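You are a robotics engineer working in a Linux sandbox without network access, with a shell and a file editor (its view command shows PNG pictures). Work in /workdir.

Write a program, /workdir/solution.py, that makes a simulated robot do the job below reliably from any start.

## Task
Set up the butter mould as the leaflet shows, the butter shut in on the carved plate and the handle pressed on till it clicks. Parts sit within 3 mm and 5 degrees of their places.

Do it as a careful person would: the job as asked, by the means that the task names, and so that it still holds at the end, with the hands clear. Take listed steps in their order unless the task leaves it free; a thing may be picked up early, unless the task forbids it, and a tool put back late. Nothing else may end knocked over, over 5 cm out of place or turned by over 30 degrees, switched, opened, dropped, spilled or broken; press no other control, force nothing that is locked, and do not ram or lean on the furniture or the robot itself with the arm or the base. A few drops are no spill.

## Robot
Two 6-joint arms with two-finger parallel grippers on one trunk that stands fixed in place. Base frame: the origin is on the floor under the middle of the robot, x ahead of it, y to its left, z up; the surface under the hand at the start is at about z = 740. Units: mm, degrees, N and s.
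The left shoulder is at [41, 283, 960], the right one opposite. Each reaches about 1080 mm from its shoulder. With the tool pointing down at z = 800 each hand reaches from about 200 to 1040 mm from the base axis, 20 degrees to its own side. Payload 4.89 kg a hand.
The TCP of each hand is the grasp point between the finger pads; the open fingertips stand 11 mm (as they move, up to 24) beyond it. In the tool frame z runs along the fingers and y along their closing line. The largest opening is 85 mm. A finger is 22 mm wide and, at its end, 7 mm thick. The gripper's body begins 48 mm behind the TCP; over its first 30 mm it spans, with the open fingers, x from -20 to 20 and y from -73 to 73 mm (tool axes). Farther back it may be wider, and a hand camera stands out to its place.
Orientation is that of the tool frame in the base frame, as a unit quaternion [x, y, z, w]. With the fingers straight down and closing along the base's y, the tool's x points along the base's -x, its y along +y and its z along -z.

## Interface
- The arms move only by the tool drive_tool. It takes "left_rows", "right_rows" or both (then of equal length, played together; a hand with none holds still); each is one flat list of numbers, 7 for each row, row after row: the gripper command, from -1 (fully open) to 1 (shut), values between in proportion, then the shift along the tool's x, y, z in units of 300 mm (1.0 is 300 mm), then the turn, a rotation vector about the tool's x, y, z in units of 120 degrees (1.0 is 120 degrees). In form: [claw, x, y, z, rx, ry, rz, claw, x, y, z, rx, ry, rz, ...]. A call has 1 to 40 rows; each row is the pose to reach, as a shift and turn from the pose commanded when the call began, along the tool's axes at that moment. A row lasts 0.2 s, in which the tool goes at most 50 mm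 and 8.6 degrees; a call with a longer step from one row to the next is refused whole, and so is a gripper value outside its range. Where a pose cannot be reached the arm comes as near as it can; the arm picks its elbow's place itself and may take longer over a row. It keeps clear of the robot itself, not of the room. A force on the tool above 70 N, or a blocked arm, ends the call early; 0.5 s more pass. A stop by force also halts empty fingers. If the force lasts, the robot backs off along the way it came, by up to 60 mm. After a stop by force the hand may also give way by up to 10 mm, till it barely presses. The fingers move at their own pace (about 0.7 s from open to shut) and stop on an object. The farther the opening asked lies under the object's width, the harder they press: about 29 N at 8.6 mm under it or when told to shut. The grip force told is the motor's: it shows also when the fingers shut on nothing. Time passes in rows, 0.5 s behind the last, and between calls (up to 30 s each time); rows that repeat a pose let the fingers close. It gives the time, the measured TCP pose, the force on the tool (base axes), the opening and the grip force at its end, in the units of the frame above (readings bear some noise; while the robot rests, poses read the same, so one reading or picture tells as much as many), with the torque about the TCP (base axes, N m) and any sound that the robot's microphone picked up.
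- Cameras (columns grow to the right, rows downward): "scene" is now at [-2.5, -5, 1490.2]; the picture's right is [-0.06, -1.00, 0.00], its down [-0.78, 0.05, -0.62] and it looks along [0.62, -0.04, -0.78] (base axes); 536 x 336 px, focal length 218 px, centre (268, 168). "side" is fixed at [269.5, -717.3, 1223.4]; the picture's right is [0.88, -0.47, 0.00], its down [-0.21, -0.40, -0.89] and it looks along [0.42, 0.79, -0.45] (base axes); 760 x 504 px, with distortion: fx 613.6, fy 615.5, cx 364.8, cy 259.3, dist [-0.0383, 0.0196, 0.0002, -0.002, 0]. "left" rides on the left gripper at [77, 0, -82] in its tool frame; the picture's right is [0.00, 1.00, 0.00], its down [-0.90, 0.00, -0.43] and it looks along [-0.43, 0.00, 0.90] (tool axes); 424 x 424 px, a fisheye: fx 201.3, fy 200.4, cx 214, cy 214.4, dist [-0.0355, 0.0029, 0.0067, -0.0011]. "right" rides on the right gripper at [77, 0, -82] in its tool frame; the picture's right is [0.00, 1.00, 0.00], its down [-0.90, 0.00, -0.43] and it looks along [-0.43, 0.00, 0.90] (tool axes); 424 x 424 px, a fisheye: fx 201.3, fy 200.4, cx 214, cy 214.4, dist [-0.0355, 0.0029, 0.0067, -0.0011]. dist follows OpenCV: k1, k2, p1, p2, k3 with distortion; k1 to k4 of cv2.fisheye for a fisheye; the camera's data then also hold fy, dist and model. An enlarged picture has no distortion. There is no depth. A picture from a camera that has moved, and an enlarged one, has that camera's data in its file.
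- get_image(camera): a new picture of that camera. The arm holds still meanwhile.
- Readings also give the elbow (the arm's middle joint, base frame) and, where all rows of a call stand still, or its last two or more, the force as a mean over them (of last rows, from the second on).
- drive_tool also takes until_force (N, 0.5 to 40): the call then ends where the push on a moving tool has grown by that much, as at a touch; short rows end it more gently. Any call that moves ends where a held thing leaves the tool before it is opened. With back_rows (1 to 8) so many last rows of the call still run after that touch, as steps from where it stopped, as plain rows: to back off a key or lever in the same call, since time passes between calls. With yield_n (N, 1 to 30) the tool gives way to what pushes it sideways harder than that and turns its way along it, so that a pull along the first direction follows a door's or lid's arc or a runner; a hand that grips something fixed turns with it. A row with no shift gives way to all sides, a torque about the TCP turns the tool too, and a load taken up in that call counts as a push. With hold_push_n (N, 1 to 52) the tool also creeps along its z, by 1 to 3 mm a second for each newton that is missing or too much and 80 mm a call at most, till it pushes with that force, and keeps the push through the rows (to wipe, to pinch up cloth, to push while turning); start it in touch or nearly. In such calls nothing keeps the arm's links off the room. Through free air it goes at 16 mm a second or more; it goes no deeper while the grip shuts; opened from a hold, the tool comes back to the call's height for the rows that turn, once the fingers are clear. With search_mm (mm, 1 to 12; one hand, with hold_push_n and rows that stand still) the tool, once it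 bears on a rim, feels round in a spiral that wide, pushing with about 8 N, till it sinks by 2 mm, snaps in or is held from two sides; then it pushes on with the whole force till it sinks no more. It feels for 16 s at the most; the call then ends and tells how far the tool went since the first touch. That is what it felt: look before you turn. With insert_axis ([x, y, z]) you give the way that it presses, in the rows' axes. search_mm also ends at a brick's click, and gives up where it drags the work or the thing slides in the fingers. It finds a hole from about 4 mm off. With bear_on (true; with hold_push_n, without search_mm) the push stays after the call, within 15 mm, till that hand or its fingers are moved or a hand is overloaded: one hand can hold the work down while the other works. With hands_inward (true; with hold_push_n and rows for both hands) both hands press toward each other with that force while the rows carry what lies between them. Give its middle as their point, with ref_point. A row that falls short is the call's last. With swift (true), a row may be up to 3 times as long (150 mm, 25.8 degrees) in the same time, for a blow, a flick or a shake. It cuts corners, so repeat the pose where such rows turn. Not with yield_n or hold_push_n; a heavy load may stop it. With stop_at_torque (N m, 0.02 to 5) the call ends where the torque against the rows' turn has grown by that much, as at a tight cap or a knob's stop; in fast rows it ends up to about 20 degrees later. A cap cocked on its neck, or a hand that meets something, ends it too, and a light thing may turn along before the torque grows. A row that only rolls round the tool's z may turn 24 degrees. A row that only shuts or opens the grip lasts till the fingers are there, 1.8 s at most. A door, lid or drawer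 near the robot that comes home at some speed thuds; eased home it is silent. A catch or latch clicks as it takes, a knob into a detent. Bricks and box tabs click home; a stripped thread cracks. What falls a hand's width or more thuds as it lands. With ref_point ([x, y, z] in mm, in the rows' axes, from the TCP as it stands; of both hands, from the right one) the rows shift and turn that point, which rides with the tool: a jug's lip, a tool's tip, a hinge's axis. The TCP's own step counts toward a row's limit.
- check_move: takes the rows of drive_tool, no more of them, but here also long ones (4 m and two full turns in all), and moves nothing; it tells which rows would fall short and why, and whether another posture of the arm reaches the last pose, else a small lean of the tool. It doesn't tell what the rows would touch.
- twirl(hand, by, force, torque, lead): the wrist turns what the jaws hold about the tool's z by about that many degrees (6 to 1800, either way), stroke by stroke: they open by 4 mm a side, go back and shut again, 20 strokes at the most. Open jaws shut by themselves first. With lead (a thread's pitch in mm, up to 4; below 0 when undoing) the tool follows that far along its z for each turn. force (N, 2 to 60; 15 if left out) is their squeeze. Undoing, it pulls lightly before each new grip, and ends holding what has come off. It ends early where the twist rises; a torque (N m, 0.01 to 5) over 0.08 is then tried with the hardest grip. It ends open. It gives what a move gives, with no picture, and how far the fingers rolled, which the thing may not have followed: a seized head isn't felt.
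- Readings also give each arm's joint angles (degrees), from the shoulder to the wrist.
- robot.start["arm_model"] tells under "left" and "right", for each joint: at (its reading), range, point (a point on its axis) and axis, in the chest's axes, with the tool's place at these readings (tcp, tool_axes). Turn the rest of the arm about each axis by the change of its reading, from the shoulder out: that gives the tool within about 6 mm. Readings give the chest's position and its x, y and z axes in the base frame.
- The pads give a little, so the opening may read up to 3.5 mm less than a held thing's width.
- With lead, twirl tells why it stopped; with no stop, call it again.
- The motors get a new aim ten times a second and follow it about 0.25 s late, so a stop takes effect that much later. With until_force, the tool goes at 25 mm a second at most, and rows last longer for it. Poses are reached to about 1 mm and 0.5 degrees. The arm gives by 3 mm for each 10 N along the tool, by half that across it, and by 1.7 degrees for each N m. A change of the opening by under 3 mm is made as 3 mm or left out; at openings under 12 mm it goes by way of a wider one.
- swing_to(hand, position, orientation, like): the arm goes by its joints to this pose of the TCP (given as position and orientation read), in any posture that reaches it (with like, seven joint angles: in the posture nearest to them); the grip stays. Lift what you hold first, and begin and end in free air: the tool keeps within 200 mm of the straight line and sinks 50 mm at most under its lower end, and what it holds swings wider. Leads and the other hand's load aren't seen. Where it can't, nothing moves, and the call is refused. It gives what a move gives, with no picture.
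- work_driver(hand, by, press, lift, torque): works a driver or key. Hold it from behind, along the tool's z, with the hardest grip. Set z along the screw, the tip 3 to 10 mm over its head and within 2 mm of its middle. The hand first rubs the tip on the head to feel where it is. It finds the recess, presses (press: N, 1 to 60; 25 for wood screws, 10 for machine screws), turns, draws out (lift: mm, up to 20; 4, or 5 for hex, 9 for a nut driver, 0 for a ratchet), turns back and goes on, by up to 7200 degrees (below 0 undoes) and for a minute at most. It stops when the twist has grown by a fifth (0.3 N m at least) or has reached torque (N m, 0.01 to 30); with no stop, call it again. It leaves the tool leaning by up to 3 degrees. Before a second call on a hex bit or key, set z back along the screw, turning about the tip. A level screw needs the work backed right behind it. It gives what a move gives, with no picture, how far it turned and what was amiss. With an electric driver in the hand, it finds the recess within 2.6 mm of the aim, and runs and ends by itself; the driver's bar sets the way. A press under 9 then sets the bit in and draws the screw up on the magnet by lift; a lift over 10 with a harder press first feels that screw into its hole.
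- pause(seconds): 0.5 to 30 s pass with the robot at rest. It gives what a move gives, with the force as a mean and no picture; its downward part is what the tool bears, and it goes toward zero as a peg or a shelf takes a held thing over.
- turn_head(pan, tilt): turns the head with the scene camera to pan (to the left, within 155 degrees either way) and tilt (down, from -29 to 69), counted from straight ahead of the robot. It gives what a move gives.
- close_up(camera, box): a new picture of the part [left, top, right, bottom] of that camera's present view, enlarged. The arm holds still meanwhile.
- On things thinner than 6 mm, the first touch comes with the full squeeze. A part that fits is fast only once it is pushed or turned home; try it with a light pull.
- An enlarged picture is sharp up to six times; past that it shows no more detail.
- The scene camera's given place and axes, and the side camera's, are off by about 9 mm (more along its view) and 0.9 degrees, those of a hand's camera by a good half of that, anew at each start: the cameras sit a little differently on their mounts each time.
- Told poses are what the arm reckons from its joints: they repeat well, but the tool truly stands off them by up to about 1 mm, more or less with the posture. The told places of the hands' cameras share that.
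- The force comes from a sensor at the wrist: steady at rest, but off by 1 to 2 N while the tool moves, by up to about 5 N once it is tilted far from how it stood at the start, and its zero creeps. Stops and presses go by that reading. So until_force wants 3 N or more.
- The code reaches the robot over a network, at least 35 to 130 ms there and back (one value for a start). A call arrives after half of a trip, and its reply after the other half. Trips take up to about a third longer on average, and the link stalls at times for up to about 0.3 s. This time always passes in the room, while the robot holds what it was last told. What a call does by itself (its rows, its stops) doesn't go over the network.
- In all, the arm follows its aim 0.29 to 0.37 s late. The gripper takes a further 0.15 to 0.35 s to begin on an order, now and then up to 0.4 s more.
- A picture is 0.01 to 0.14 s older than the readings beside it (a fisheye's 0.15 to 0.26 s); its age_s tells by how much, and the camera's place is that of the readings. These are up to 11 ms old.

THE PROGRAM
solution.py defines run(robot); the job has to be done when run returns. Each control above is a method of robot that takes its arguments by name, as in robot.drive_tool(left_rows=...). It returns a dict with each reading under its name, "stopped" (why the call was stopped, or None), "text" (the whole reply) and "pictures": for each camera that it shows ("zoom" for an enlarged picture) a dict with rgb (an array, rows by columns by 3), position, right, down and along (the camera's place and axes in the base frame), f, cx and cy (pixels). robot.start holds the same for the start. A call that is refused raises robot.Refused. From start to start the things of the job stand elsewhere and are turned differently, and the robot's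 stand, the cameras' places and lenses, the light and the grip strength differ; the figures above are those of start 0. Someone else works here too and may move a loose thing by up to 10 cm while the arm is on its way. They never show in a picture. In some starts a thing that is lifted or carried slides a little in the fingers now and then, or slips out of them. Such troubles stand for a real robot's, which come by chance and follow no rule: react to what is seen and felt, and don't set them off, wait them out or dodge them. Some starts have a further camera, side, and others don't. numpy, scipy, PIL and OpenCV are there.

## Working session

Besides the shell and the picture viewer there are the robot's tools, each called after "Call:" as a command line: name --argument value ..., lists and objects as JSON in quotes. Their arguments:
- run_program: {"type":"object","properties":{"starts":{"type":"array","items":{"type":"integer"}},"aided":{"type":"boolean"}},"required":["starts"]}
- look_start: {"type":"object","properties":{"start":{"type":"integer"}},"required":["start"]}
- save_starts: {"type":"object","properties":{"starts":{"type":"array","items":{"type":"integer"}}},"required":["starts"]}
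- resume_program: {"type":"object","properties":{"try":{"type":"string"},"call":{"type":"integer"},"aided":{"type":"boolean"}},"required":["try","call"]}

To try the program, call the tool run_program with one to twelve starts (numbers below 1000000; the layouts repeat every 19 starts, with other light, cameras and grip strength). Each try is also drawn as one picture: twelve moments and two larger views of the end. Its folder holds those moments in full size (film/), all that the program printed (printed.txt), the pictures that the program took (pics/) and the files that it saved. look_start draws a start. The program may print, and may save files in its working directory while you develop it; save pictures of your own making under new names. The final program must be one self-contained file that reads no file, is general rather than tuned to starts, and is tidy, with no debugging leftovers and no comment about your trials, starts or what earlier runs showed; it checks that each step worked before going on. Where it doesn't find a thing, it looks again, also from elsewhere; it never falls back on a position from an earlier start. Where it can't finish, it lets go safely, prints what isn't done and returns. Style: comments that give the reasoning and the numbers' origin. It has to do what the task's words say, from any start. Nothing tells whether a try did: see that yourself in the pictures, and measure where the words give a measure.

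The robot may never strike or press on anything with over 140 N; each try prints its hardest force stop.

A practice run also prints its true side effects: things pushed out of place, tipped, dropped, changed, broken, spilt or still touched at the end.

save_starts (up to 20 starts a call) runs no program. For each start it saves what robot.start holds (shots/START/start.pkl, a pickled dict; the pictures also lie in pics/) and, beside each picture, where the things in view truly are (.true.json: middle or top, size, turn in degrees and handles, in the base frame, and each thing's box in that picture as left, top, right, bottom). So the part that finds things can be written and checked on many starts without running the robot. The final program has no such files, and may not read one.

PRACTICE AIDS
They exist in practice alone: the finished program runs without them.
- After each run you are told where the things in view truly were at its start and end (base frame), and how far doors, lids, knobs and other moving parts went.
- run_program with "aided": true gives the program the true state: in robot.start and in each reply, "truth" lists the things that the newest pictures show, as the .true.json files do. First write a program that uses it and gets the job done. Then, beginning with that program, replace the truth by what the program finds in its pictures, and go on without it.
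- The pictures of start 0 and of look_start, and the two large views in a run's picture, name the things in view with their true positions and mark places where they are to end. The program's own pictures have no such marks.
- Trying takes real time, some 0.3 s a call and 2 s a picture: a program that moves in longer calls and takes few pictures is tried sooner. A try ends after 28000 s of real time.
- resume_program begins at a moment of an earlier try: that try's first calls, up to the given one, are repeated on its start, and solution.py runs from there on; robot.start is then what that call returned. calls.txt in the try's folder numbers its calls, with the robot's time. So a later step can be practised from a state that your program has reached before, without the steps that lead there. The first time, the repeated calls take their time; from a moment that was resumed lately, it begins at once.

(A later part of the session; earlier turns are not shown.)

```bash
cd /workdir; cat src/c_vision.py
```

```text
# ---------------------------------------------------------------- pictures and model fitting

def camera_axes(picture):
    axes = np.array([picture["right"], picture["down"], picture["along"]]).T
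    return Rotation.from_matrix(axes).as_matrix()


def project(lens, camera, points):
    """Pixels of base-frame points, for a plain or a fisheye lens; far outside for those behind it."""
    x, y, z = (points @ axis - camera[:3, 3] @ axis for axis in camera[:3, :3].T)
    if lens.get("model") == "fisheye":
        radius = np.hypot(x, y) + 1e-9
        theta = np.arctan2(radius, z)
        scale = theta * np.polyval(np.r_[lens["dist"][::-1], 1], theta ** 2) / radius
    else:
        scale = 1 / np.maximum(z, 1e-3)
    return np.stack([x * scale * lens["f"] + lens["cx"], y * scale * lens.get("fy", lens["f"]) + lens["cy"]], -1)


def sample(image, pixels, how=cv2.INTER_LINEAR):
    return cv2.remap(image, pixels.astype(np.float32), None, how, borderMode=cv2.BORDER_REPLICATE)


def blur(image, sigma):
    return cv2.GaussianBlur(image, (0, 0), sigma)


def contrast_image(rgb):
    """Brightness and two colour ratios; shadows leave the ratios alone, so real edges count more."""
    r, g, b = cv2.split(blur(rgb.astype(np.float32), 0.8))
    light = (r + g + b) / 3
    gain = 150 / (light + 30)
    return cv2.merge([light, blur((r - g) * gain, 0.6) * 1.5, blur(((r + g) / 2 - b) * gain, 0.6)])


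def edge_field(image, sigma, floor):
    """Edge direction as (cos, sin) of its doubled angle; the length saturates above this contrast."""
    smooth = blur(image, sigma)
    gx, gy = (cv2.Sobel(smooth, -1, dx, 1 - dx, scale=sigma / 8) for dx in (1, 0))
    xx, yy, xy = dot(gx, gx), dot(gy, gy), dot(gx, gy)
    return cv2.merge([xx - yy, 2 * xy]) / (xx + yy + floor ** 2)[..., None]


class View:
    """An undistorted picture, the place of its camera, the hand that was in it, and its white."""

    def __init__(self, picture, camera, hand=(), white=None):
        self.lens, self.camera, self.hand = picture, camera, list(hand)
        self.rgb = picture["rgb"]
        self.white = np.percentile(self.rgb, 98) if white is None else white
        self.image = contrast_image(self.rgb)
        self.fields, self.tints = {}, {}

    @property
    def eye(self):
        return self.camera[:3, 3]

    def pixels(self, points):
        return project(self.lens, self.camera, points)

    def inside(self, pixels, margin=3):
        (height, width), u, v = self.rgb.shape[:2], pixels[..., 0], pixels[..., 1]
        return (u > margin) & (v > margin) & (u < width - 1 - margin) & (v < height - 1 - margin)

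    def scale(self, point):
        """Pixels to the mm at this point."""
        return self.lens["f"] / max(20.0, (point - self.eye) @ self.camera[:3, 2])

    def field(self, sigma):
        sigma = float(np.clip(round(sigma), 1, 6))
        if sigma not in self.fields:
            self.fields[sigma] = edge_field(self.image, sigma, 2.5)
        return self.fields[sigma]

    def tint(self, colour):
        """How well each pixel matches the colour, from 0 to 1."""
        if colour not in self.tints:
            r, g, b = cv2.split(np.log(blur(self.rgb.astype(np.float32), 1.0) / self.white + 0.01))
            miss = sum(((value - np.clip(value, *span)) / slack) ** 2
                       for value, span, slack in zip((r - g, b - g, g), colour, (0.05, 0.09, 0.25)))
            self.tints[colour] = np.exp(-miss).astype(np.float32)
        return self.tints[colour]

    def only(self, colour):
        """The same view with no edges but those about this colour."""
        view = copy.copy(self)
        view.image, view.fields = cv2.merge([100 * self.tint(colour)] * 3), {}
        return view

    @cached_property
    def rays(self):
        """For each pixel, how far it looks to the right and down."""
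        rows, columns = np.indices(self.rgb.shape[:2], np.float32)
        return np.float32([columns - self.lens["cx"], rows - self.lens["cy"]]) / np.float32(self.lens["f"])

    @cached_property
    def unhindered(self):
        """1 for the pixels that look past the hand."""
        rays = cv2.resize(np.dstack([*self.rays, np.ones_like(self.rays[0])]), (50, 50))
        free = ~hidden(self.hand, apply(self.camera, 300 * rays.reshape(-1, 3)), self.eye, 1.0)
        return cv2.resize(free.reshape(50, 50).astype(np.float32), self.rgb.shape[1::-1])

    def shows(self, points, others=()):
        """Which of the points are in the picture and not hidden."""
        return (self.inside(self.pixels(points)) & ~hidden(others, points, self.eye, -0.5)
                & ~hidden(self.hand, points, self.eye, 1.0))

    def edges(self, shape, T, others=()):
        """The shape's edge samples that show: points, their normals in the picture, which are outline."""
        s = shape.samples
        points = apply(T, s[:, :3])
        along, n1, n2 = (s[:, i:i + 3] @ T[:3, :3].T for i in (3, 6, 9))
        ray = unit(self.eye - points)
        f1, f2 = dot(n1, ray), dot(n2, ray)
        outline = (f1 > 0) != (f2 > 0)
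        # A crease beside a face seen at a glancing angle merges with the outline next to it.
        keep = outline | ((np.minimum(f1, f2) > 0.2) & (s[:, 13] == 0))
        # A rounded edge shows where the ray grazes it, or as a crease half way round it.
        graze = unit(np.cross(along, ray))
        out = np.where(outline[:, None], graze * np.sign(dot(graze, n1 + n2))[:, None], unit(n1 + n2))
        points += s[:, 12:13] * (out - n1 - n2)
        keep &= self.inside(self.pixels(points))
        points, along, out, outline = points[keep], along[keep], out[keep], outline[keep]
        keep = self.shows(points, others) & ~hidden([(shape, T)], points + 1.3 * out, self.eye, 0)
        points = points[keep]
        tangent = unit(self.pixels(points + along[keep]) - self.pixels(points))
        return points, tangent[:, ::-1] * (-1, 1), outline[keep]

    def find_edges(self, pixels, normals, reach):
        """Offset (pixels) and contrast of the best edge within reach across each expected one."""
        step = max(0.5, reach / 24)
        offsets = np.arange(-np.ceil(reach / step) - 2, np.ceil(reach / step) + 2.5) * step
        line = pixels[:, None] + offsets[:, None] * normals[:, None]
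        tangent = normals[:, None, ::-1] * (-1, 1)
        profile = sum(sample(self.image, line + k * tangent) for k in (-3, -1.5, 0, 1.5, 3)) / 5
        slope = np.linalg.norm(profile[:, 2:] - profile[:, :-2], axis=2) / (2 * step)
        before, here, after = slope[:, :-2], slope[:, 1:-1], slope[:, 2:]
        offsets = offsets[2:-2]
        merit = np.sqrt(here) * np.exp(-(offsets / reach) ** 2) * ((here >= before) & (here > after))
        best = np.arange(len(pixels)), merit.argmax(1)
        a, b, c = before[best], here[best], after[best]
        vertex = np.clip(0.5 * (a - c) / np.minimum(a - 2 * b + c, -1e-6), -1, 1)
        return offsets[best[1]] + vertex * step, b * (merit[best] > 0)

    def misfit(self, shape, T, others, reach):
        """For each edge sample: point, gradient, offset (mm) to the edge seen, weight, outline or not.

        The gradient tells how the offset shrinks as the point moves."""
        points, normals, outline = self.edges(shape, T, others)
        if not len(points):
            return points, points, *np.zeros((2, 0)), outline
        pixels, scale = self.pixels(points), self.scale(T[:3, 3])
        offset, contrast = self.find_edges(pixels, normals, max(2.0, reach * scale))
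        gradient = np.stack([dot(self.pixels(points + 0.1 * axis) - pixels, normals)
                             for axis in np.eye(3)], 1) / (0.1 * scale)
        # Grain and wood figure give slopes of 1 to 2 levels a pixel, a true edge 3 and far more.
        weight = np.clip((contrast - 1) / 2, 0, 1)
        return points, gradient, offset / scale, weight, outline


def robust(offset, weight, outline, reach):
    """Least-squares weights: creases are less exact than outlines, and far offsets are other edges."""
    return weight * np.where(outline, 1, 0.3) / (1 + (offset / (0.3 * reach)) ** 2) ** 2


def edge_scores(views, shape, T, others, moves, sigma):
    """For each small move (shift and rotation vector in base axes), how well the edges match the blurred pictures'."""
    total, count = np.zeros(len(moves)), 0.0
    for view in views:
        points, normals, outline = view.edges(shape, T, others)
        if len(points):
            thin = slice(None, None, 1 + len(points) // 120)
            points, (nx, ny), weight = points[thin], normals[thin].T, np.where(outline[thin], 1, 0.4)
            pixels = view.pixels(points + moves[:, None, :3] + np.cross(moves[:, None, 3:], points - T[:3, 3]))
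            found = sample(view.field(sigma * view.scale(T[:3, 3])), pixels)
            total += (dot(found, np.c_[nx * nx - ny * ny, 2 * nx * ny]) * view.inside(pixels)) @ weight
            count += weight.sum()
    return total / (count + 5)


def slide(views, shape, T, others, directions, reach, step=2.0):
    """Tries all shifts along two directions; gives the best edge score and its pose."""
    span = np.arange(-reach, reach + 0.1, step)
    shifts = grid(span, span) @ np.array(directions)
    scores = edge_scores(views, shape, T, others, np.c_[shifts, 0 * shifts], 0.4 * step)
    scores -= 0.05 * np.linalg.norm(shifts, axis=1) / reach
    return scores.max(), moved(T, shifts[scores.argmax()])


def home_in(views, shape, T, others):
    """Betters a rough pose: tries moves at random, each round about the best of the round before."""
    chance, spread = np.random.default_rng(0), np.diag(np.r_[4, 4, 5, np.radians([8, 8, 8])] ** 2)
    for sigma in (2.0, 1.5, 1.2, 1.0, 0.8):
        moves = chance.multivariate_normal(np.zeros(6), spread, 600)
        best = moves[np.argsort(edge_scores(views, shape, T, others, moves, sigma))[-20:]]
        move, spread = best.mean(0), np.cov(best.T) + 0.1 * spread
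        T = pose(T[:3, 3] + move[:3], twist(move)[:3, :3] @ T[:3, :3])
    return T


def evidence(views, shape, T, others=(), within=0.7):
    """The share of the outline that lies on picture edges, and a count of all edges for and against."""
    found, outlined, count = 0.0, 0, 0.0
    for view in views:
        _, _, offset, weight, outline = view.misfit(shape, T, others, 2 * within)
        miss = np.abs(offset) / max(within, 1 / view.scale(T[:3, 3]))
        found, outlined = found + weight[outline & (miss < 1)].sum(), outlined + outline.sum()
        count += (1.7 * weight * np.exp(-miss ** 2) - 0.7) @ np.where(outline, 1, 0.5)
    return found / max(outlined, 15), count


def support(views, shape, T, others=(), within=0.7):
    return evidence(views, shape, T, others, within)[0]


def colour_match(views, kind, T, others=()):
    """How well the colour where the part should show is its own, from 0 to 1."""
    points, values = apply(T, kind.shape.core), []
    for view in views:
        shown = points[view.shows(points, others)]
        if len(shown):
            values += list(sample(view.tint(kind.colour), view.pixels(shown)[None])[0])
    return sum(values) / max(len(values), 5)


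def certainty(views, kind, T, others):
    """Up to 1.3; under 0.85 the part is not there. Gloss and shade can spoil the colour, so it counts less."""
    return support(views, kind.shape, T, others) + 0.3 * colour_match(views, kind, T, others)


def fit(views, shape, T, others=(), freedom=(20, 20, 20, 20, 20, 20), reach=5.0, axes=None):
    """Draws the shape onto the pictures' edges (Gauss-Newton) and gives its pose.

    freedom: the expected errors of T along and about its own or the given axes, in mm and degrees."""
    basis = np.kron(np.eye(2), np.eye(3) if axes is None else T[:3, :3].T @ axes)
    stiffness = basis / np.r_[freedom[:3], np.radians(freedom[3:])] ** 2 @ basis.T
    start = T
    for reach in np.geomspace(reach, 1.0, 9):
        H, b = stiffness.copy(), -stiffness @ untwist(inv(start) @ T)
        for view in views:
            points, gradient, offset, weight, outline = view.misfit(shape, T, others, reach)
            gradient = gradient @ T[:3, :3]
            J = np.c_[gradient, np.cross(into(T, points), gradient)]
            weighted = J.T * robust(offset, weight, outline, reach) / (0.6 * reach) ** 2
            H, b = H + weighted @ J, b + weighted @ offset
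        T = T @ twist(np.linalg.solve(H, b))
    return T


def fit_mount(views, slab):
    """Finds how a hand camera sits on its mount, and the level slab's pose, from views of the slab."""
    told, masks = [view.camera for view in views], [view.only(WHITE) for view in views]
    # Expected errors: 5 mm (10 along the view) and 0.6 degrees for the mount; the slab is level.
    stiffness = np.diag(1 / np.r_[5, 5, 10, [0.01] * 3, 30, 30, 30, 1e-5, 1e-5, 0.2] ** 2)
    x = np.zeros(12)
    for reach in np.r_[np.geomspace(45, 1, 18), 1]:
        H, b = stiffness.copy(), -stiffness @ x
        T = slab @ twist(x[6:])
        # From afar the edges of the racks would pass for the slab's, so at first only white counts.
        for view, camera in zip(masks if reach > 5 else views, told):
            view.camera = camera @ twist(x[:6])
            points, gradient, offset, weight, outline = view.misfit(SLAB, T, (), reach)
            J = []
            for frame, sign in ((view.camera, -1), (T, 1)):
                local = sign * gradient @ frame[:3, :3]
                J += [local, np.cross(into(frame, points), local)]
            J = np.hstack(J)
            weighted = J.T * robust(offset, weight, outline, reach) / (0.6 * reach) ** 2
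            H, b = H + weighted @ J, b + weighted @ offset
        x += np.linalg.solve(H, b)
    return twist(x[:6]), slab @ twist(x[6:])


# ---------------------------------------------------------------- searching pictures for a part

STOREY = 38 / 3     # mm; the tops of table, board, racks and slab are about this far above each other
CELLS = 2
CELL = STOREY / CELLS


def buried(things, points):
    """How deep each point lies in any of these things, and not in a groove or slot of theirs."""
    hollows = [(HOLLOWS[shape], T) for shape, T in things if shape in HOLLOWS]
    return np.minimum(depth_in(things, points), -depth_in(hollows, points))


class Lattice:
    """What several views tell of each point of a block of space: edges by their direction, and colour."""

    def __init__(self, views, others, corner, size):
        self.views, self.size, self.known, self.count = [], size, {}, 0
        # z runs slowest, so that a shift of the whole lattice is a slice of its flat array.
        layer = corner + CELL * grid([0], np.arange(size[1]), np.arange(size[0]))[:, ::-1]
        self.taken = np.ravel([buried(others, layer + z * CELL * Z) > CELL for z in range(size[2])])
        for view in views:
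            free, scale = view.unhindered, view.scale(layer.mean(0) + 30 * Z)
            pixels = np.array([view.pixels(layer + z * CELL * Z) for z in range(size[2])], np.float32)
            seen = (sample(free, pixels) > 0.5) & view.inside(pixels)
            # The edges of what is known already would pass for those of the part that is sought.
            fresh = np.ones_like(free)
            for shape, T in others:
                for pixel in view.pixels(view.edges(shape, T, [thing for thing in others if thing[0] is not shape])[0]):
                    cv2.circle(fresh, np.round(pixel).astype(int), round(2.5 * scale), 0, -1)
            self.count += seen.astype(np.float32)
            self.views.append((view, np.where(seen[..., None], pixels + 0.5, -1).astype(np.int16),
                               view.field(scale) * fresh[..., None], 2 * round(0.6 * CELL * scale) + 1))

    def agreed(self, images, chance):
        """Up to 100 where all views that see a point show a thing there; below 0 where few do."""
        total = sum(cv2.remap(image, pixels, None, cv2.INTER_NEAREST)
                    for image, (_, pixels, _, _) in zip(images, self.views))
        share = total / np.maximum(self.count, 1)
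        return (50 * (share ** 2 - chance) * np.minimum(self.count, 2)).astype(np.int16).ravel()

    def colour(self, colour):
        """A part can't be inside another thing, however much the leaflet's drawings look like it."""
        return np.where(self.taken, np.int16(-300), self.agreed([view.tint(colour) for view, *_ in self.views], 0.5))

    def edges(self, directions):
        """For each direction, the edges that run about that way."""
        keys = np.round(2.4 * directions / np.abs(directions).max(1, keepdims=True)).astype(int)
        keys = [max(tuple(a), tuple(b)) for a, b in zip(keys.tolist(), (-keys).tolist())]
        for key in set(keys) - set(self.known):
            images = []
            for view, _, field, spread in self.views:
                x, y, z = np.float32(key @ view.camera[:3, :3])
                u, v = x - view.rays[0] * z, y - view.rays[1] * z
                match = (field[..., 0] * (v * v - u * u) - field[..., 1] * 2 * u * v) / (u * u + v * v + 1e-6)
                images.append(cv2.dilate(np.maximum(match, 0), np.ones((spread, spread))))
            self.known[key] = self.agreed(images, 0.2)
        return [self.known[key] for key in keys]

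    def index(self, points):
        """Where in the flat arrays these offsets from the corner lie."""
        return (np.round(points / CELL).astype(int) @ (1, self.size[0], self.size[0] * self.size[1])).tolist()


@cache
def attitudes(kind, tilt):
    """The ways that a part can be turned up to this tilt, in steps that move its ends by two cells."""
    step = min(15, np.degrees(2 * CELL / np.linalg.norm(kind.shape.points, axis=1).max()))
    angles = [(yaw, -rise, roll) for rise in np.linspace(0, 90, round(90 / step) + 1)
              for roll in ([0] if kind.round else range(0, 360, 15))
              for yaw in np.arange(0, 360 if rise else 180, step / max(np.cos(np.radians(rise)), 0.01))]
    turns = Rotation.from_euler("ZYX", angles, degrees=True).as_matrix()
    if kind.round:
        return np.vstack([turns @ turn(Y, 90), turns @ turn(Y, -90)])
    return turns[turns[:, 2, 2] > np.cos(np.radians(tilt)) - 1e-6]


def candidates(views, kind, others, foot, radius, levels=1, tilt=180):
    """Rough poses of a part, the likeliest first. Its lowest point is within the radius of the foot,
    on that level or one of the next higher ones."""
    shape, turns = kind.shape, attitudes(kind, tilt)
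    half, span = int(np.linalg.norm(shape.points, axis=1).max() / CELL) + 1, 2 * int(radius / CELL) + 1
    width, height = span + 2 * half, int(np.ptp(turns[:, 2] @ shape.hull.T, axis=1).max() / CELL) + 2
    corner = foot - CELL * (width // 2) * (X + Y)
    lattice = Lattice(views, others, corner, (width, width, CELLS * levels + height))
    colour, eye = lattice.colour(kind.colour), unit(np.mean([view.eye for view in views], 0) - foot)
    # Each sample stands for about 7 mm of edge, and the colour counts as much as 140 mm of it.
    samples = shape.samples[np.diff(np.cumsum(shape.lengths) // 7, prepend=0) > 0]
    points, along, n1, n2 = (samples[:, i:i + 3] for i in (0, 3, 6, 9))
    directions, which = np.unique(np.round(along, 3), axis=0, return_inverse=True)
    core, found = shape.core[np.linspace(0, len(shape.core) - 1, 20).astype(int)], []
    for R in turns:
        f1, f2 = n1 @ (eye @ R), n2 @ (eye @ R)
        shown = (np.maximum(f1, f2) > 0.1) & (np.abs(along @ (eye @ R)) < 0.95)
        shown &= (samples[:, 13] == 0) | (np.minimum(f1, f2) < 0.1)
        middle = np.array([half * CELL, half * CELL, -(shape.hull @ R[2]).min()])
        edges = lattice.edges(directions @ R.T)
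        score = np.zeros((levels, span * width), np.int16)
        for channel, at in zip([edges[i] for i in which[shown]] + [colour] * len(core),
                               lattice.index(np.vstack([points[shown], core]) @ R.T + middle)):
            score += channel[at:at + CELLS * levels * width ** 2].reshape(levels, -1)[:, :span * width]
        score = score.reshape(levels, span, width)[..., :span]
        level, y, x = np.unravel_index(score.argmax(), score.shape)
        found.append((score[level, y, x], pose(corner + middle + CELL * np.array([x, y, CELLS * level]), R)))
    taken = []
    for _, T in sorted(found, key=lambda pair: -pair[0]):
        if not any(kind.alike(T, U, 12, 20) for U in taken):
            taken.append(T)
            yield T


def sticks_in(shape, T, others, slack=4.5):
    """Whether the part would run through something."""
    return (np.mean(buried(others, apply(T, shape.core)) > slack / 2) > 0.08
            or buried(others, apply(T, shape.points)).max() > slack)


def would_rest(shape, T, others, slack=4.5):
    """Whether the part's centre of mass is over what it touches."""
    points, centre = apply(T, shape.points), apply(T, shape.core.mean(0))
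    touching = points[depth_in(others, points) > -slack, :2].astype(np.float32)
    return len(touching) > 0 and cv2.pointPolygonTest(cv2.convexHull(touching), centre[:2], True) > -slack


def best_views(views, point, count=3):
    """The views that show this point largest."""
    showing = [view for view in views if view.inside(view.pixels(point), 25) and view.shows(point[None])[0]]
    return sorted(showing, key=lambda view: -view.scale(point))[:count]


def locate(views, kind, guesses, others):
    """Fits the part at the first guesses; gives the poses that the pictures bear out, the best first."""
    shape, found, enough = kind.shape, [], 40
    for tried, T in enumerate(T for T in itertools.islice(guesses, 300) if not sticks_in(shape, T, others, 10)):
        near = best_views(views, T[:3, 3])
        T = fit(near, shape, home_in(near, shape, T, others), others, reach=3)
        (share, count), colour = evidence(near, shape, T, others), colour_match(near, kind, T, others)
        # It may lean on something that has itself been moved, so a want of support only calls for more proof.
        rests = would_rest(shape, T, others)
        if share + 0.3 * colour > (0.75 if rests else 1.05) and colour > 0.3 and not sticks_in(shape, T, others):
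            found.append((count * share * colour * (1 if rests else 0.6), T))
            # A part fitted the wrong way up can have 80 % of its outline on edges, but hardly 90.
            enough = min(enough, 4 if share > 0.9 and count > 120 else 24)
        if tried >= enough:
            break
    ranked = [T for _, T in sorted(found, key=lambda pair: -pair[0])]
    return [T for i, T in enumerate(ranked) if all(np.linalg.norm((T - U)[:3, 3]) > 20 for U in ranked[:i])]
```

```bash
cd /workdir; cat devrun.py exp9.py t42.py load.py build.py ed.py chk.py; ls runs | tail -30
```

```text
def eul(T): return np.r_[T[:3,3],Rotation.from_matrix(T[:3,:3]).as_euler('xyz',degrees=True)]
def fmt(T): return 'None' if T is None else '['+' '.join('%.1f'%v for v in eul(T))+']'
np.set_printoptions(precision=2,suppress=True,linewidth=200)
import time, traceback
_view=Hand.view
def view(self,*a,**k):
    v=_view(self,*a,**k); self.robot.marks.append(dict(tag=self.robot.tag,call=len(self.robot.log),camera=v.camera,tool=v.hand[0][1],gap=self.gap,white=self.white,name=self.name,held=self.held,
        parts=[None if p.T is None else p.T.copy() for p in JOB[0].parts],slab=JOB[0].slab)); return v
Hand.view=view
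JOB=[]; LAST={}
def _log(job,*a):
    r=job.robot
    with open('log.txt','a') as f: print('%3d %5.0f'%(len(r.log),r.clock),*a,file=f)
def _wrap(name,after=None):
    f=getattr(Job,name)
    def g(self,*a,**k):
        old=self.robot.tag; self.robot.tag=old+'/'+name; t=time.process_time(); LAST.clear() if name in('inspect','sight_load','sight_slab') else 0
        try:
            out=f(self,*a,**k)
            if after: _log(self,name,after(self,out,*a),'cpu %.0f'%(time.process_time()-t))
            return out
        except Trouble as e:
            _log(self,name,'TROUBLE',e,_last()); NT[0]+=1
            if NT[0]>LIMIT: raise Enough()
            raise
        finally: self.robot.tag=old
    setattr(Job,name,g)
def _spy(name):
    f=globals()[name]
    def g(*a,**k):
        out=f(*a,**k); LAST[name[:3]]=round(float(out),2); return out
    globals()[name]=g
_spy('support'); _spy('colour_match')
_cm=colour_match
def colour_match(views,kind,T,others=()):
    LAST['_']=(views,kind,T,others); return _cm(views,kind,T,others)
def _last():
    d=dict(LAST)
    if '_' in d:
        views,kind,T,o=d.pop('_'); P=apply(T,kind.shape.core); c=[]
        for v in views:
            Q=P[v.shows(P,o)]
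            if len(Q): c+=list(np.log(sample(blur(v.rgb.astype(np.float32),1),v.pixels(Q)[None])[0]/v.white+.01))
        if c:
            c=np.array(c); d['rgb']=' '.join('%.2f'%x for x in np.percentile(np.c_[c[:,0]-c[:,1],c[:,2]-c[:,1],c[:,1]],[15,85],axis=0).T.ravel())
    return d
class Enough(Exception): pass
NT=[0]; LIMIT=5
def _rel(j,p): 
    if p.T is None: return 'None'
    e=inv(j.slab@p.seat)@p.T
    return 'seat'+fmt(e) if np.linalg.norm(e[:2,3])<25 else fmt(p.T)
_wrap('calibrate',lambda j,o,h:f'{h.name} {o} {fmt(inv(h.told_mount)@h.mount)} slab {fmt(j.slab)} white {h.white}')
def _stock(j,o):
    j.robot.marks.append(dict(tag='state',slab=j.slab,fixed=[j.fixed[BOARD],j.fixed[LEAFLET]]))
    return f'board {fmt(inv(j.slab)@j.fixed[BOARD])} leaflet {fmt(inv(j.slab)@j.fixed[LEAFLET])} '+' '.join(p.kind.name+fmt(p.T) for p in j.parts if p.kind not in(LONG_SIDE,SHORT_END))
_wrap('take_stock',_stock)
_wrap('inspect',lambda j,o,p,*a:f'{p.kind.name} {o} {_rel(j,p)} {_last()}')
_wrap('find'); _wrap('search',lambda j,o,p,*a:p.kind.name+' '.join(fmt(T) for T in o[:3])); _wrap('follow_slab',lambda j,o:fmt(j.slab))
_wrap('shove',lambda j,o,p:fmt(p.T))
_wrap('plan',lambda j,t,p:t and f'{t.hand.name} seat={t.to_seat} up={t.up} roll={t.roll} w={t.width} open={t.opening} lean={angle(t.pick[:3,2],-Z):.0f} yaw={yaw_of(t.pick):.0f} held={fmt(t.held)}')
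_wrap('pick_up',lambda j,o,p,t:f'gap {t.hand.gap} {t.hand.squeeze} N')
_wrap('sight_load',lambda j,o,h,*a:f'held {fmt(h.held)} {_rel(j,h.load)} {_last()} F {h.reply[h.name+"_force"][2]} sq {h.squeeze}')
_wrap('sight_slab',lambda j,o,h,*a:f'{fmt(inv(h.slab)@j.slab)} {_last()}' )
_wrap('insert',lambda *a:''); _wrap('set_down',lambda *a:''); _wrap('recover',lambda *a:''); _wrap('press',lambda j,*a:j.clicked)
_wrap('astray',lambda j,o:[p.kind.name for p in o]+[_rel(j,p) for p in j.parts if p.done])
_wrap('square_up',lambda j,o:f'{j.busy.name}')
_init=Job.__init__
def init(self,robot): JOB[:]=[self]; _init(self,robot)
Job.__init__=init
_run=run
def run(robot):
    import harness
    robot=harness.Rec(robot); robot.tag=''
    try: (globals().get('job') or _run)(robot)
    except Enough: print('ENOUGH')
    except Exception: print(traceback.format_exc())
    robot.save()
# forced slips: each listed part is dropped once somewhere on its way
LIMIT=14
DROP=globals().get('DROP',[1,2,3,4]); UPTO=globals().get('UPTO',5)
_drive=Hand.drive; ARMED={}; RNG=[]
def drive(self,poses,**options):
    part=self.load; j=JOB[0]
    if part and not options and j.parts.index(part) in DROP and self.robot.tag.endswith('insert') and ARMED.get(id(part),0)==0 and len(poses)>6:
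        ARMED[id(part)]=1
        poses=(line(self.aim,poses[0])+poses[1:])[:-2]
        k=int(RNG[0].integers(0,max(1,len(poses)-1))); poses=poses[:k+3]
        n=next((i for i,T in enumerate(poses[:36]) if apart(self.aim,T)[1]>150),36)
        poses=poses[:n]; k=min(k,len(poses)-2)
        asked=self.asked; early=max(0,k-1)
        rows=self.rows(poses[:early]); self.asked=min(85,self.width+12); rows+=self.rows(poses[early:]+poses[-1:]*2)
        self.load=None; self.aim=poses[-1]; self.read(self.robot.drive_tool(**{self.name+'_rows':rows})); self.at_rest=False
        self.grip(asked); part.T=self.pose@self.held
        _log(j,'   FORCED DROP',part.kind.name,k,fmt(part.T))
        raise Trouble(f"the {part.kind.name} slipped out of the fingers")
    return _drive(self,poses,**options)
Hand.drive=drive
def job(robot):
    j=Job(robot); RNG.append(np.random.default_rng(int(abs(robot.start['left_position'][0]*10+robot.start['right_position'][1]*10))))
    if UPTO>=8: return _run(robot)
    try:
        for h in j.hands: j.park(h)
        j.find_slab(); j.take_stock()
        for part in j.parts[:UPTO]: j.put_in(part)
        for wall in j.astray(): j.put_in(wall)
    except Trouble as t: print('Stopping',t)
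    j.finish()
exec(open('load.py').read())
def mk(run,call):
    r=rec(run); j=job_at(r,call); j.hands=[Hand(type('R',(),dict(start=r['start']))(),n) for n in('left','right')]
    return r,j
def show(j,p):
    t0=time.time(); hands=j.hands_for(p.T[:3,3]); t=next(j.planner(p).transfers(hands),None)
    print(fmt(p.T),t and (t.hand.name,t.to_seat,t.up,t.width,fmt(t.held),angle(t.pick[:3,2],-Z).round()),'%.0fs'%(time.time()-t0))
    if t: return
    n=0
    for hand,start,shift in j.planner(p).shoves(hands):
        there=Planner(p.kind,moved(p.T,shift),j.seat_of(p),Room(j.things(p)),j.free_spots(p)); t=next(there.transfers(hands),None)
        print('  shove',hand.name,fmt(start),shift,t and (t.hand.name,t.to_seat,t.up,t.width),'%.0fs'%(time.time()-t0)); n+=1
        if t or n>12: break
if __name__=='__main__':
    r,j=mk('035_start70',310); p=j.parts[3]; p.T=pose((554.1,220.3,745.5),turn(X,-90)); show(j,p)
    r,j=mk('035_start73',248); p=j.parts[3]; p.T=pose((891.2,148.7,769.3),turn(Z,89)@turn(X,90)); show(j,p)
    r,j=mk('035_start72',90); p=j.parts[1]
    p.T=j.slab@pose((-62.5-34-3,0,BOARD_Z+5),turn(Z,90)@turn(X,90)); show(j,p)
    p.T=j.slab@pose((62.5+34+3,0,BOARD_Z+5),turn(Z,90)@turn(X,90)); show(j,p)
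    r,j=mk('034_start62',183); p=j.parts[5]; p.T=pose((961,-132,762.5),turn(Z,89)@turn(X,17)); show(j,p)
    p.T=pose((1000,-132,757),turn(Z,89)); show(j,p)
import pickle,time,glob,sys
for f in sorted(glob.glob('/workdir/src/*.py')): exec(open(f).read())
from draw import *
np.set_printoptions(precision=2,suppress=True,linewidth=200)
def eul(T): return np.r_[T[:3,3],Rotation.from_matrix(T[:3,:3]).as_euler('xyz',degrees=True)]
def rec(n): return pickle.load(open(sorted(glob.glob(f'/workdir/runs/{n}*/rec.pkl'))[0],'rb'))
def mview(r,m): return View(r['log'][m['call']-1][2]['pictures']['zoom'],m['camera'],[(gripper(round(m['gap']),False),m['tool'])],m['white'])
import json
def truth(s):
    d={}
    for f in glob.glob(f'/workdir/shots/{s%19}/pics/*.true.json'):
        j=json.load(open(f)); j=j if isinstance(j,list) else j.get('things',j)
        for t in j: d[t['name']]=t
    return d
NAMES={'carved plate':'carved plate','long side':'long mould side','short end':'short mould end','butter':'cold butter pat','presser':'mould presser','handle':'presser handle'}
def offline_job(r):
    j=Job.__new__(Job); j.parts=[Part(k,s) for k,s in STEPS]; j.busy=None
    j.furnish([m for m in r['marks'] if m['tag']=='state'][0]['slab'])
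    return j
def job_at(r,call):
    j=offline_job(r); st=[m for m in r['marks'] if m['tag']=='state'][0]; j.fixed[BOARD],j.fixed[LEAFLET]=st['fixed']
    j.fixed.update({rack: j.fixed[BOARD] @ T for rack, T in RACKS.items()})
    m=[m for m in r['marks'] if m.get('call')==call][0]
    for p,T in zip(j.parts,m['parts']): p.T=T
    j.slab=j.fixed[SLAB]=m['slab']
    return j
def views_at(r,*calls): return [mview(r,m) for m in r['marks'] if m.get('call') in calls]
def fmt(T): return 'None' if T is None else '['+' '.join('%.1f'%v for v in eul(T))+']'
import sys,glob
extra=sys.argv[1:]
s=''.join(open(f).read() for f in sorted(glob.glob('/workdir/src/*.py')))
if extra: s+="\nimport sys; sys.path.insert(0,'/workdir')\n"+''.join(open(f).read() for f in extra)
open('/workdir/solution.py','w').write(s)
def sub(f,a,b):
    import glob
    f=glob.glob('/workdir/src/%s*'%f)[0] if len(f)==1 else f
    s=open(f).read(); assert s.count(a)==1,(f,a,s.count(a)); open(f,'w').write(s.replace(a,b))
# chk.py run...: summary of logs
import sys,glob,re
for n in sys.argv[1:]:
    f=(glob.glob(f'/workdir/runs/{n}*/log.txt')+glob.glob(f'/workdir/runs/{n}*/printed.txt'))[0]; print('==',f)
    for l in open(f):
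        l=l.rstrip()
        if re.search(r'sight_slab \[|pick_up gap|(insert|recover|set_down)  cpu|^Looking',l): continue
        m=re.search(r"'sup': ([\d.]+)",l); c=re.search(r"'col': ([\d.]+)",l)
        if 'TROUBLE' not in l and m and float(m[1])>=0.85 and not(c and float(c[1])<0.7) and re.search(r'sight_load|inspect .* seat\[',l): continue
        print(l[:230])
031_start53
031_start55
032_start51
032_start54
032_start56
032_start59
032_start62
032_start68
033_start22
033_start23
033_start56
033_start59
034_start24
034_start51
034_start56
034_start59
034_start6
034_start62
035_start70
035_start71
035_start72
035_start73
035_start74
035_start76
036_start70
036_start72
036_start73
036_start77
036_start78
036_start79
```

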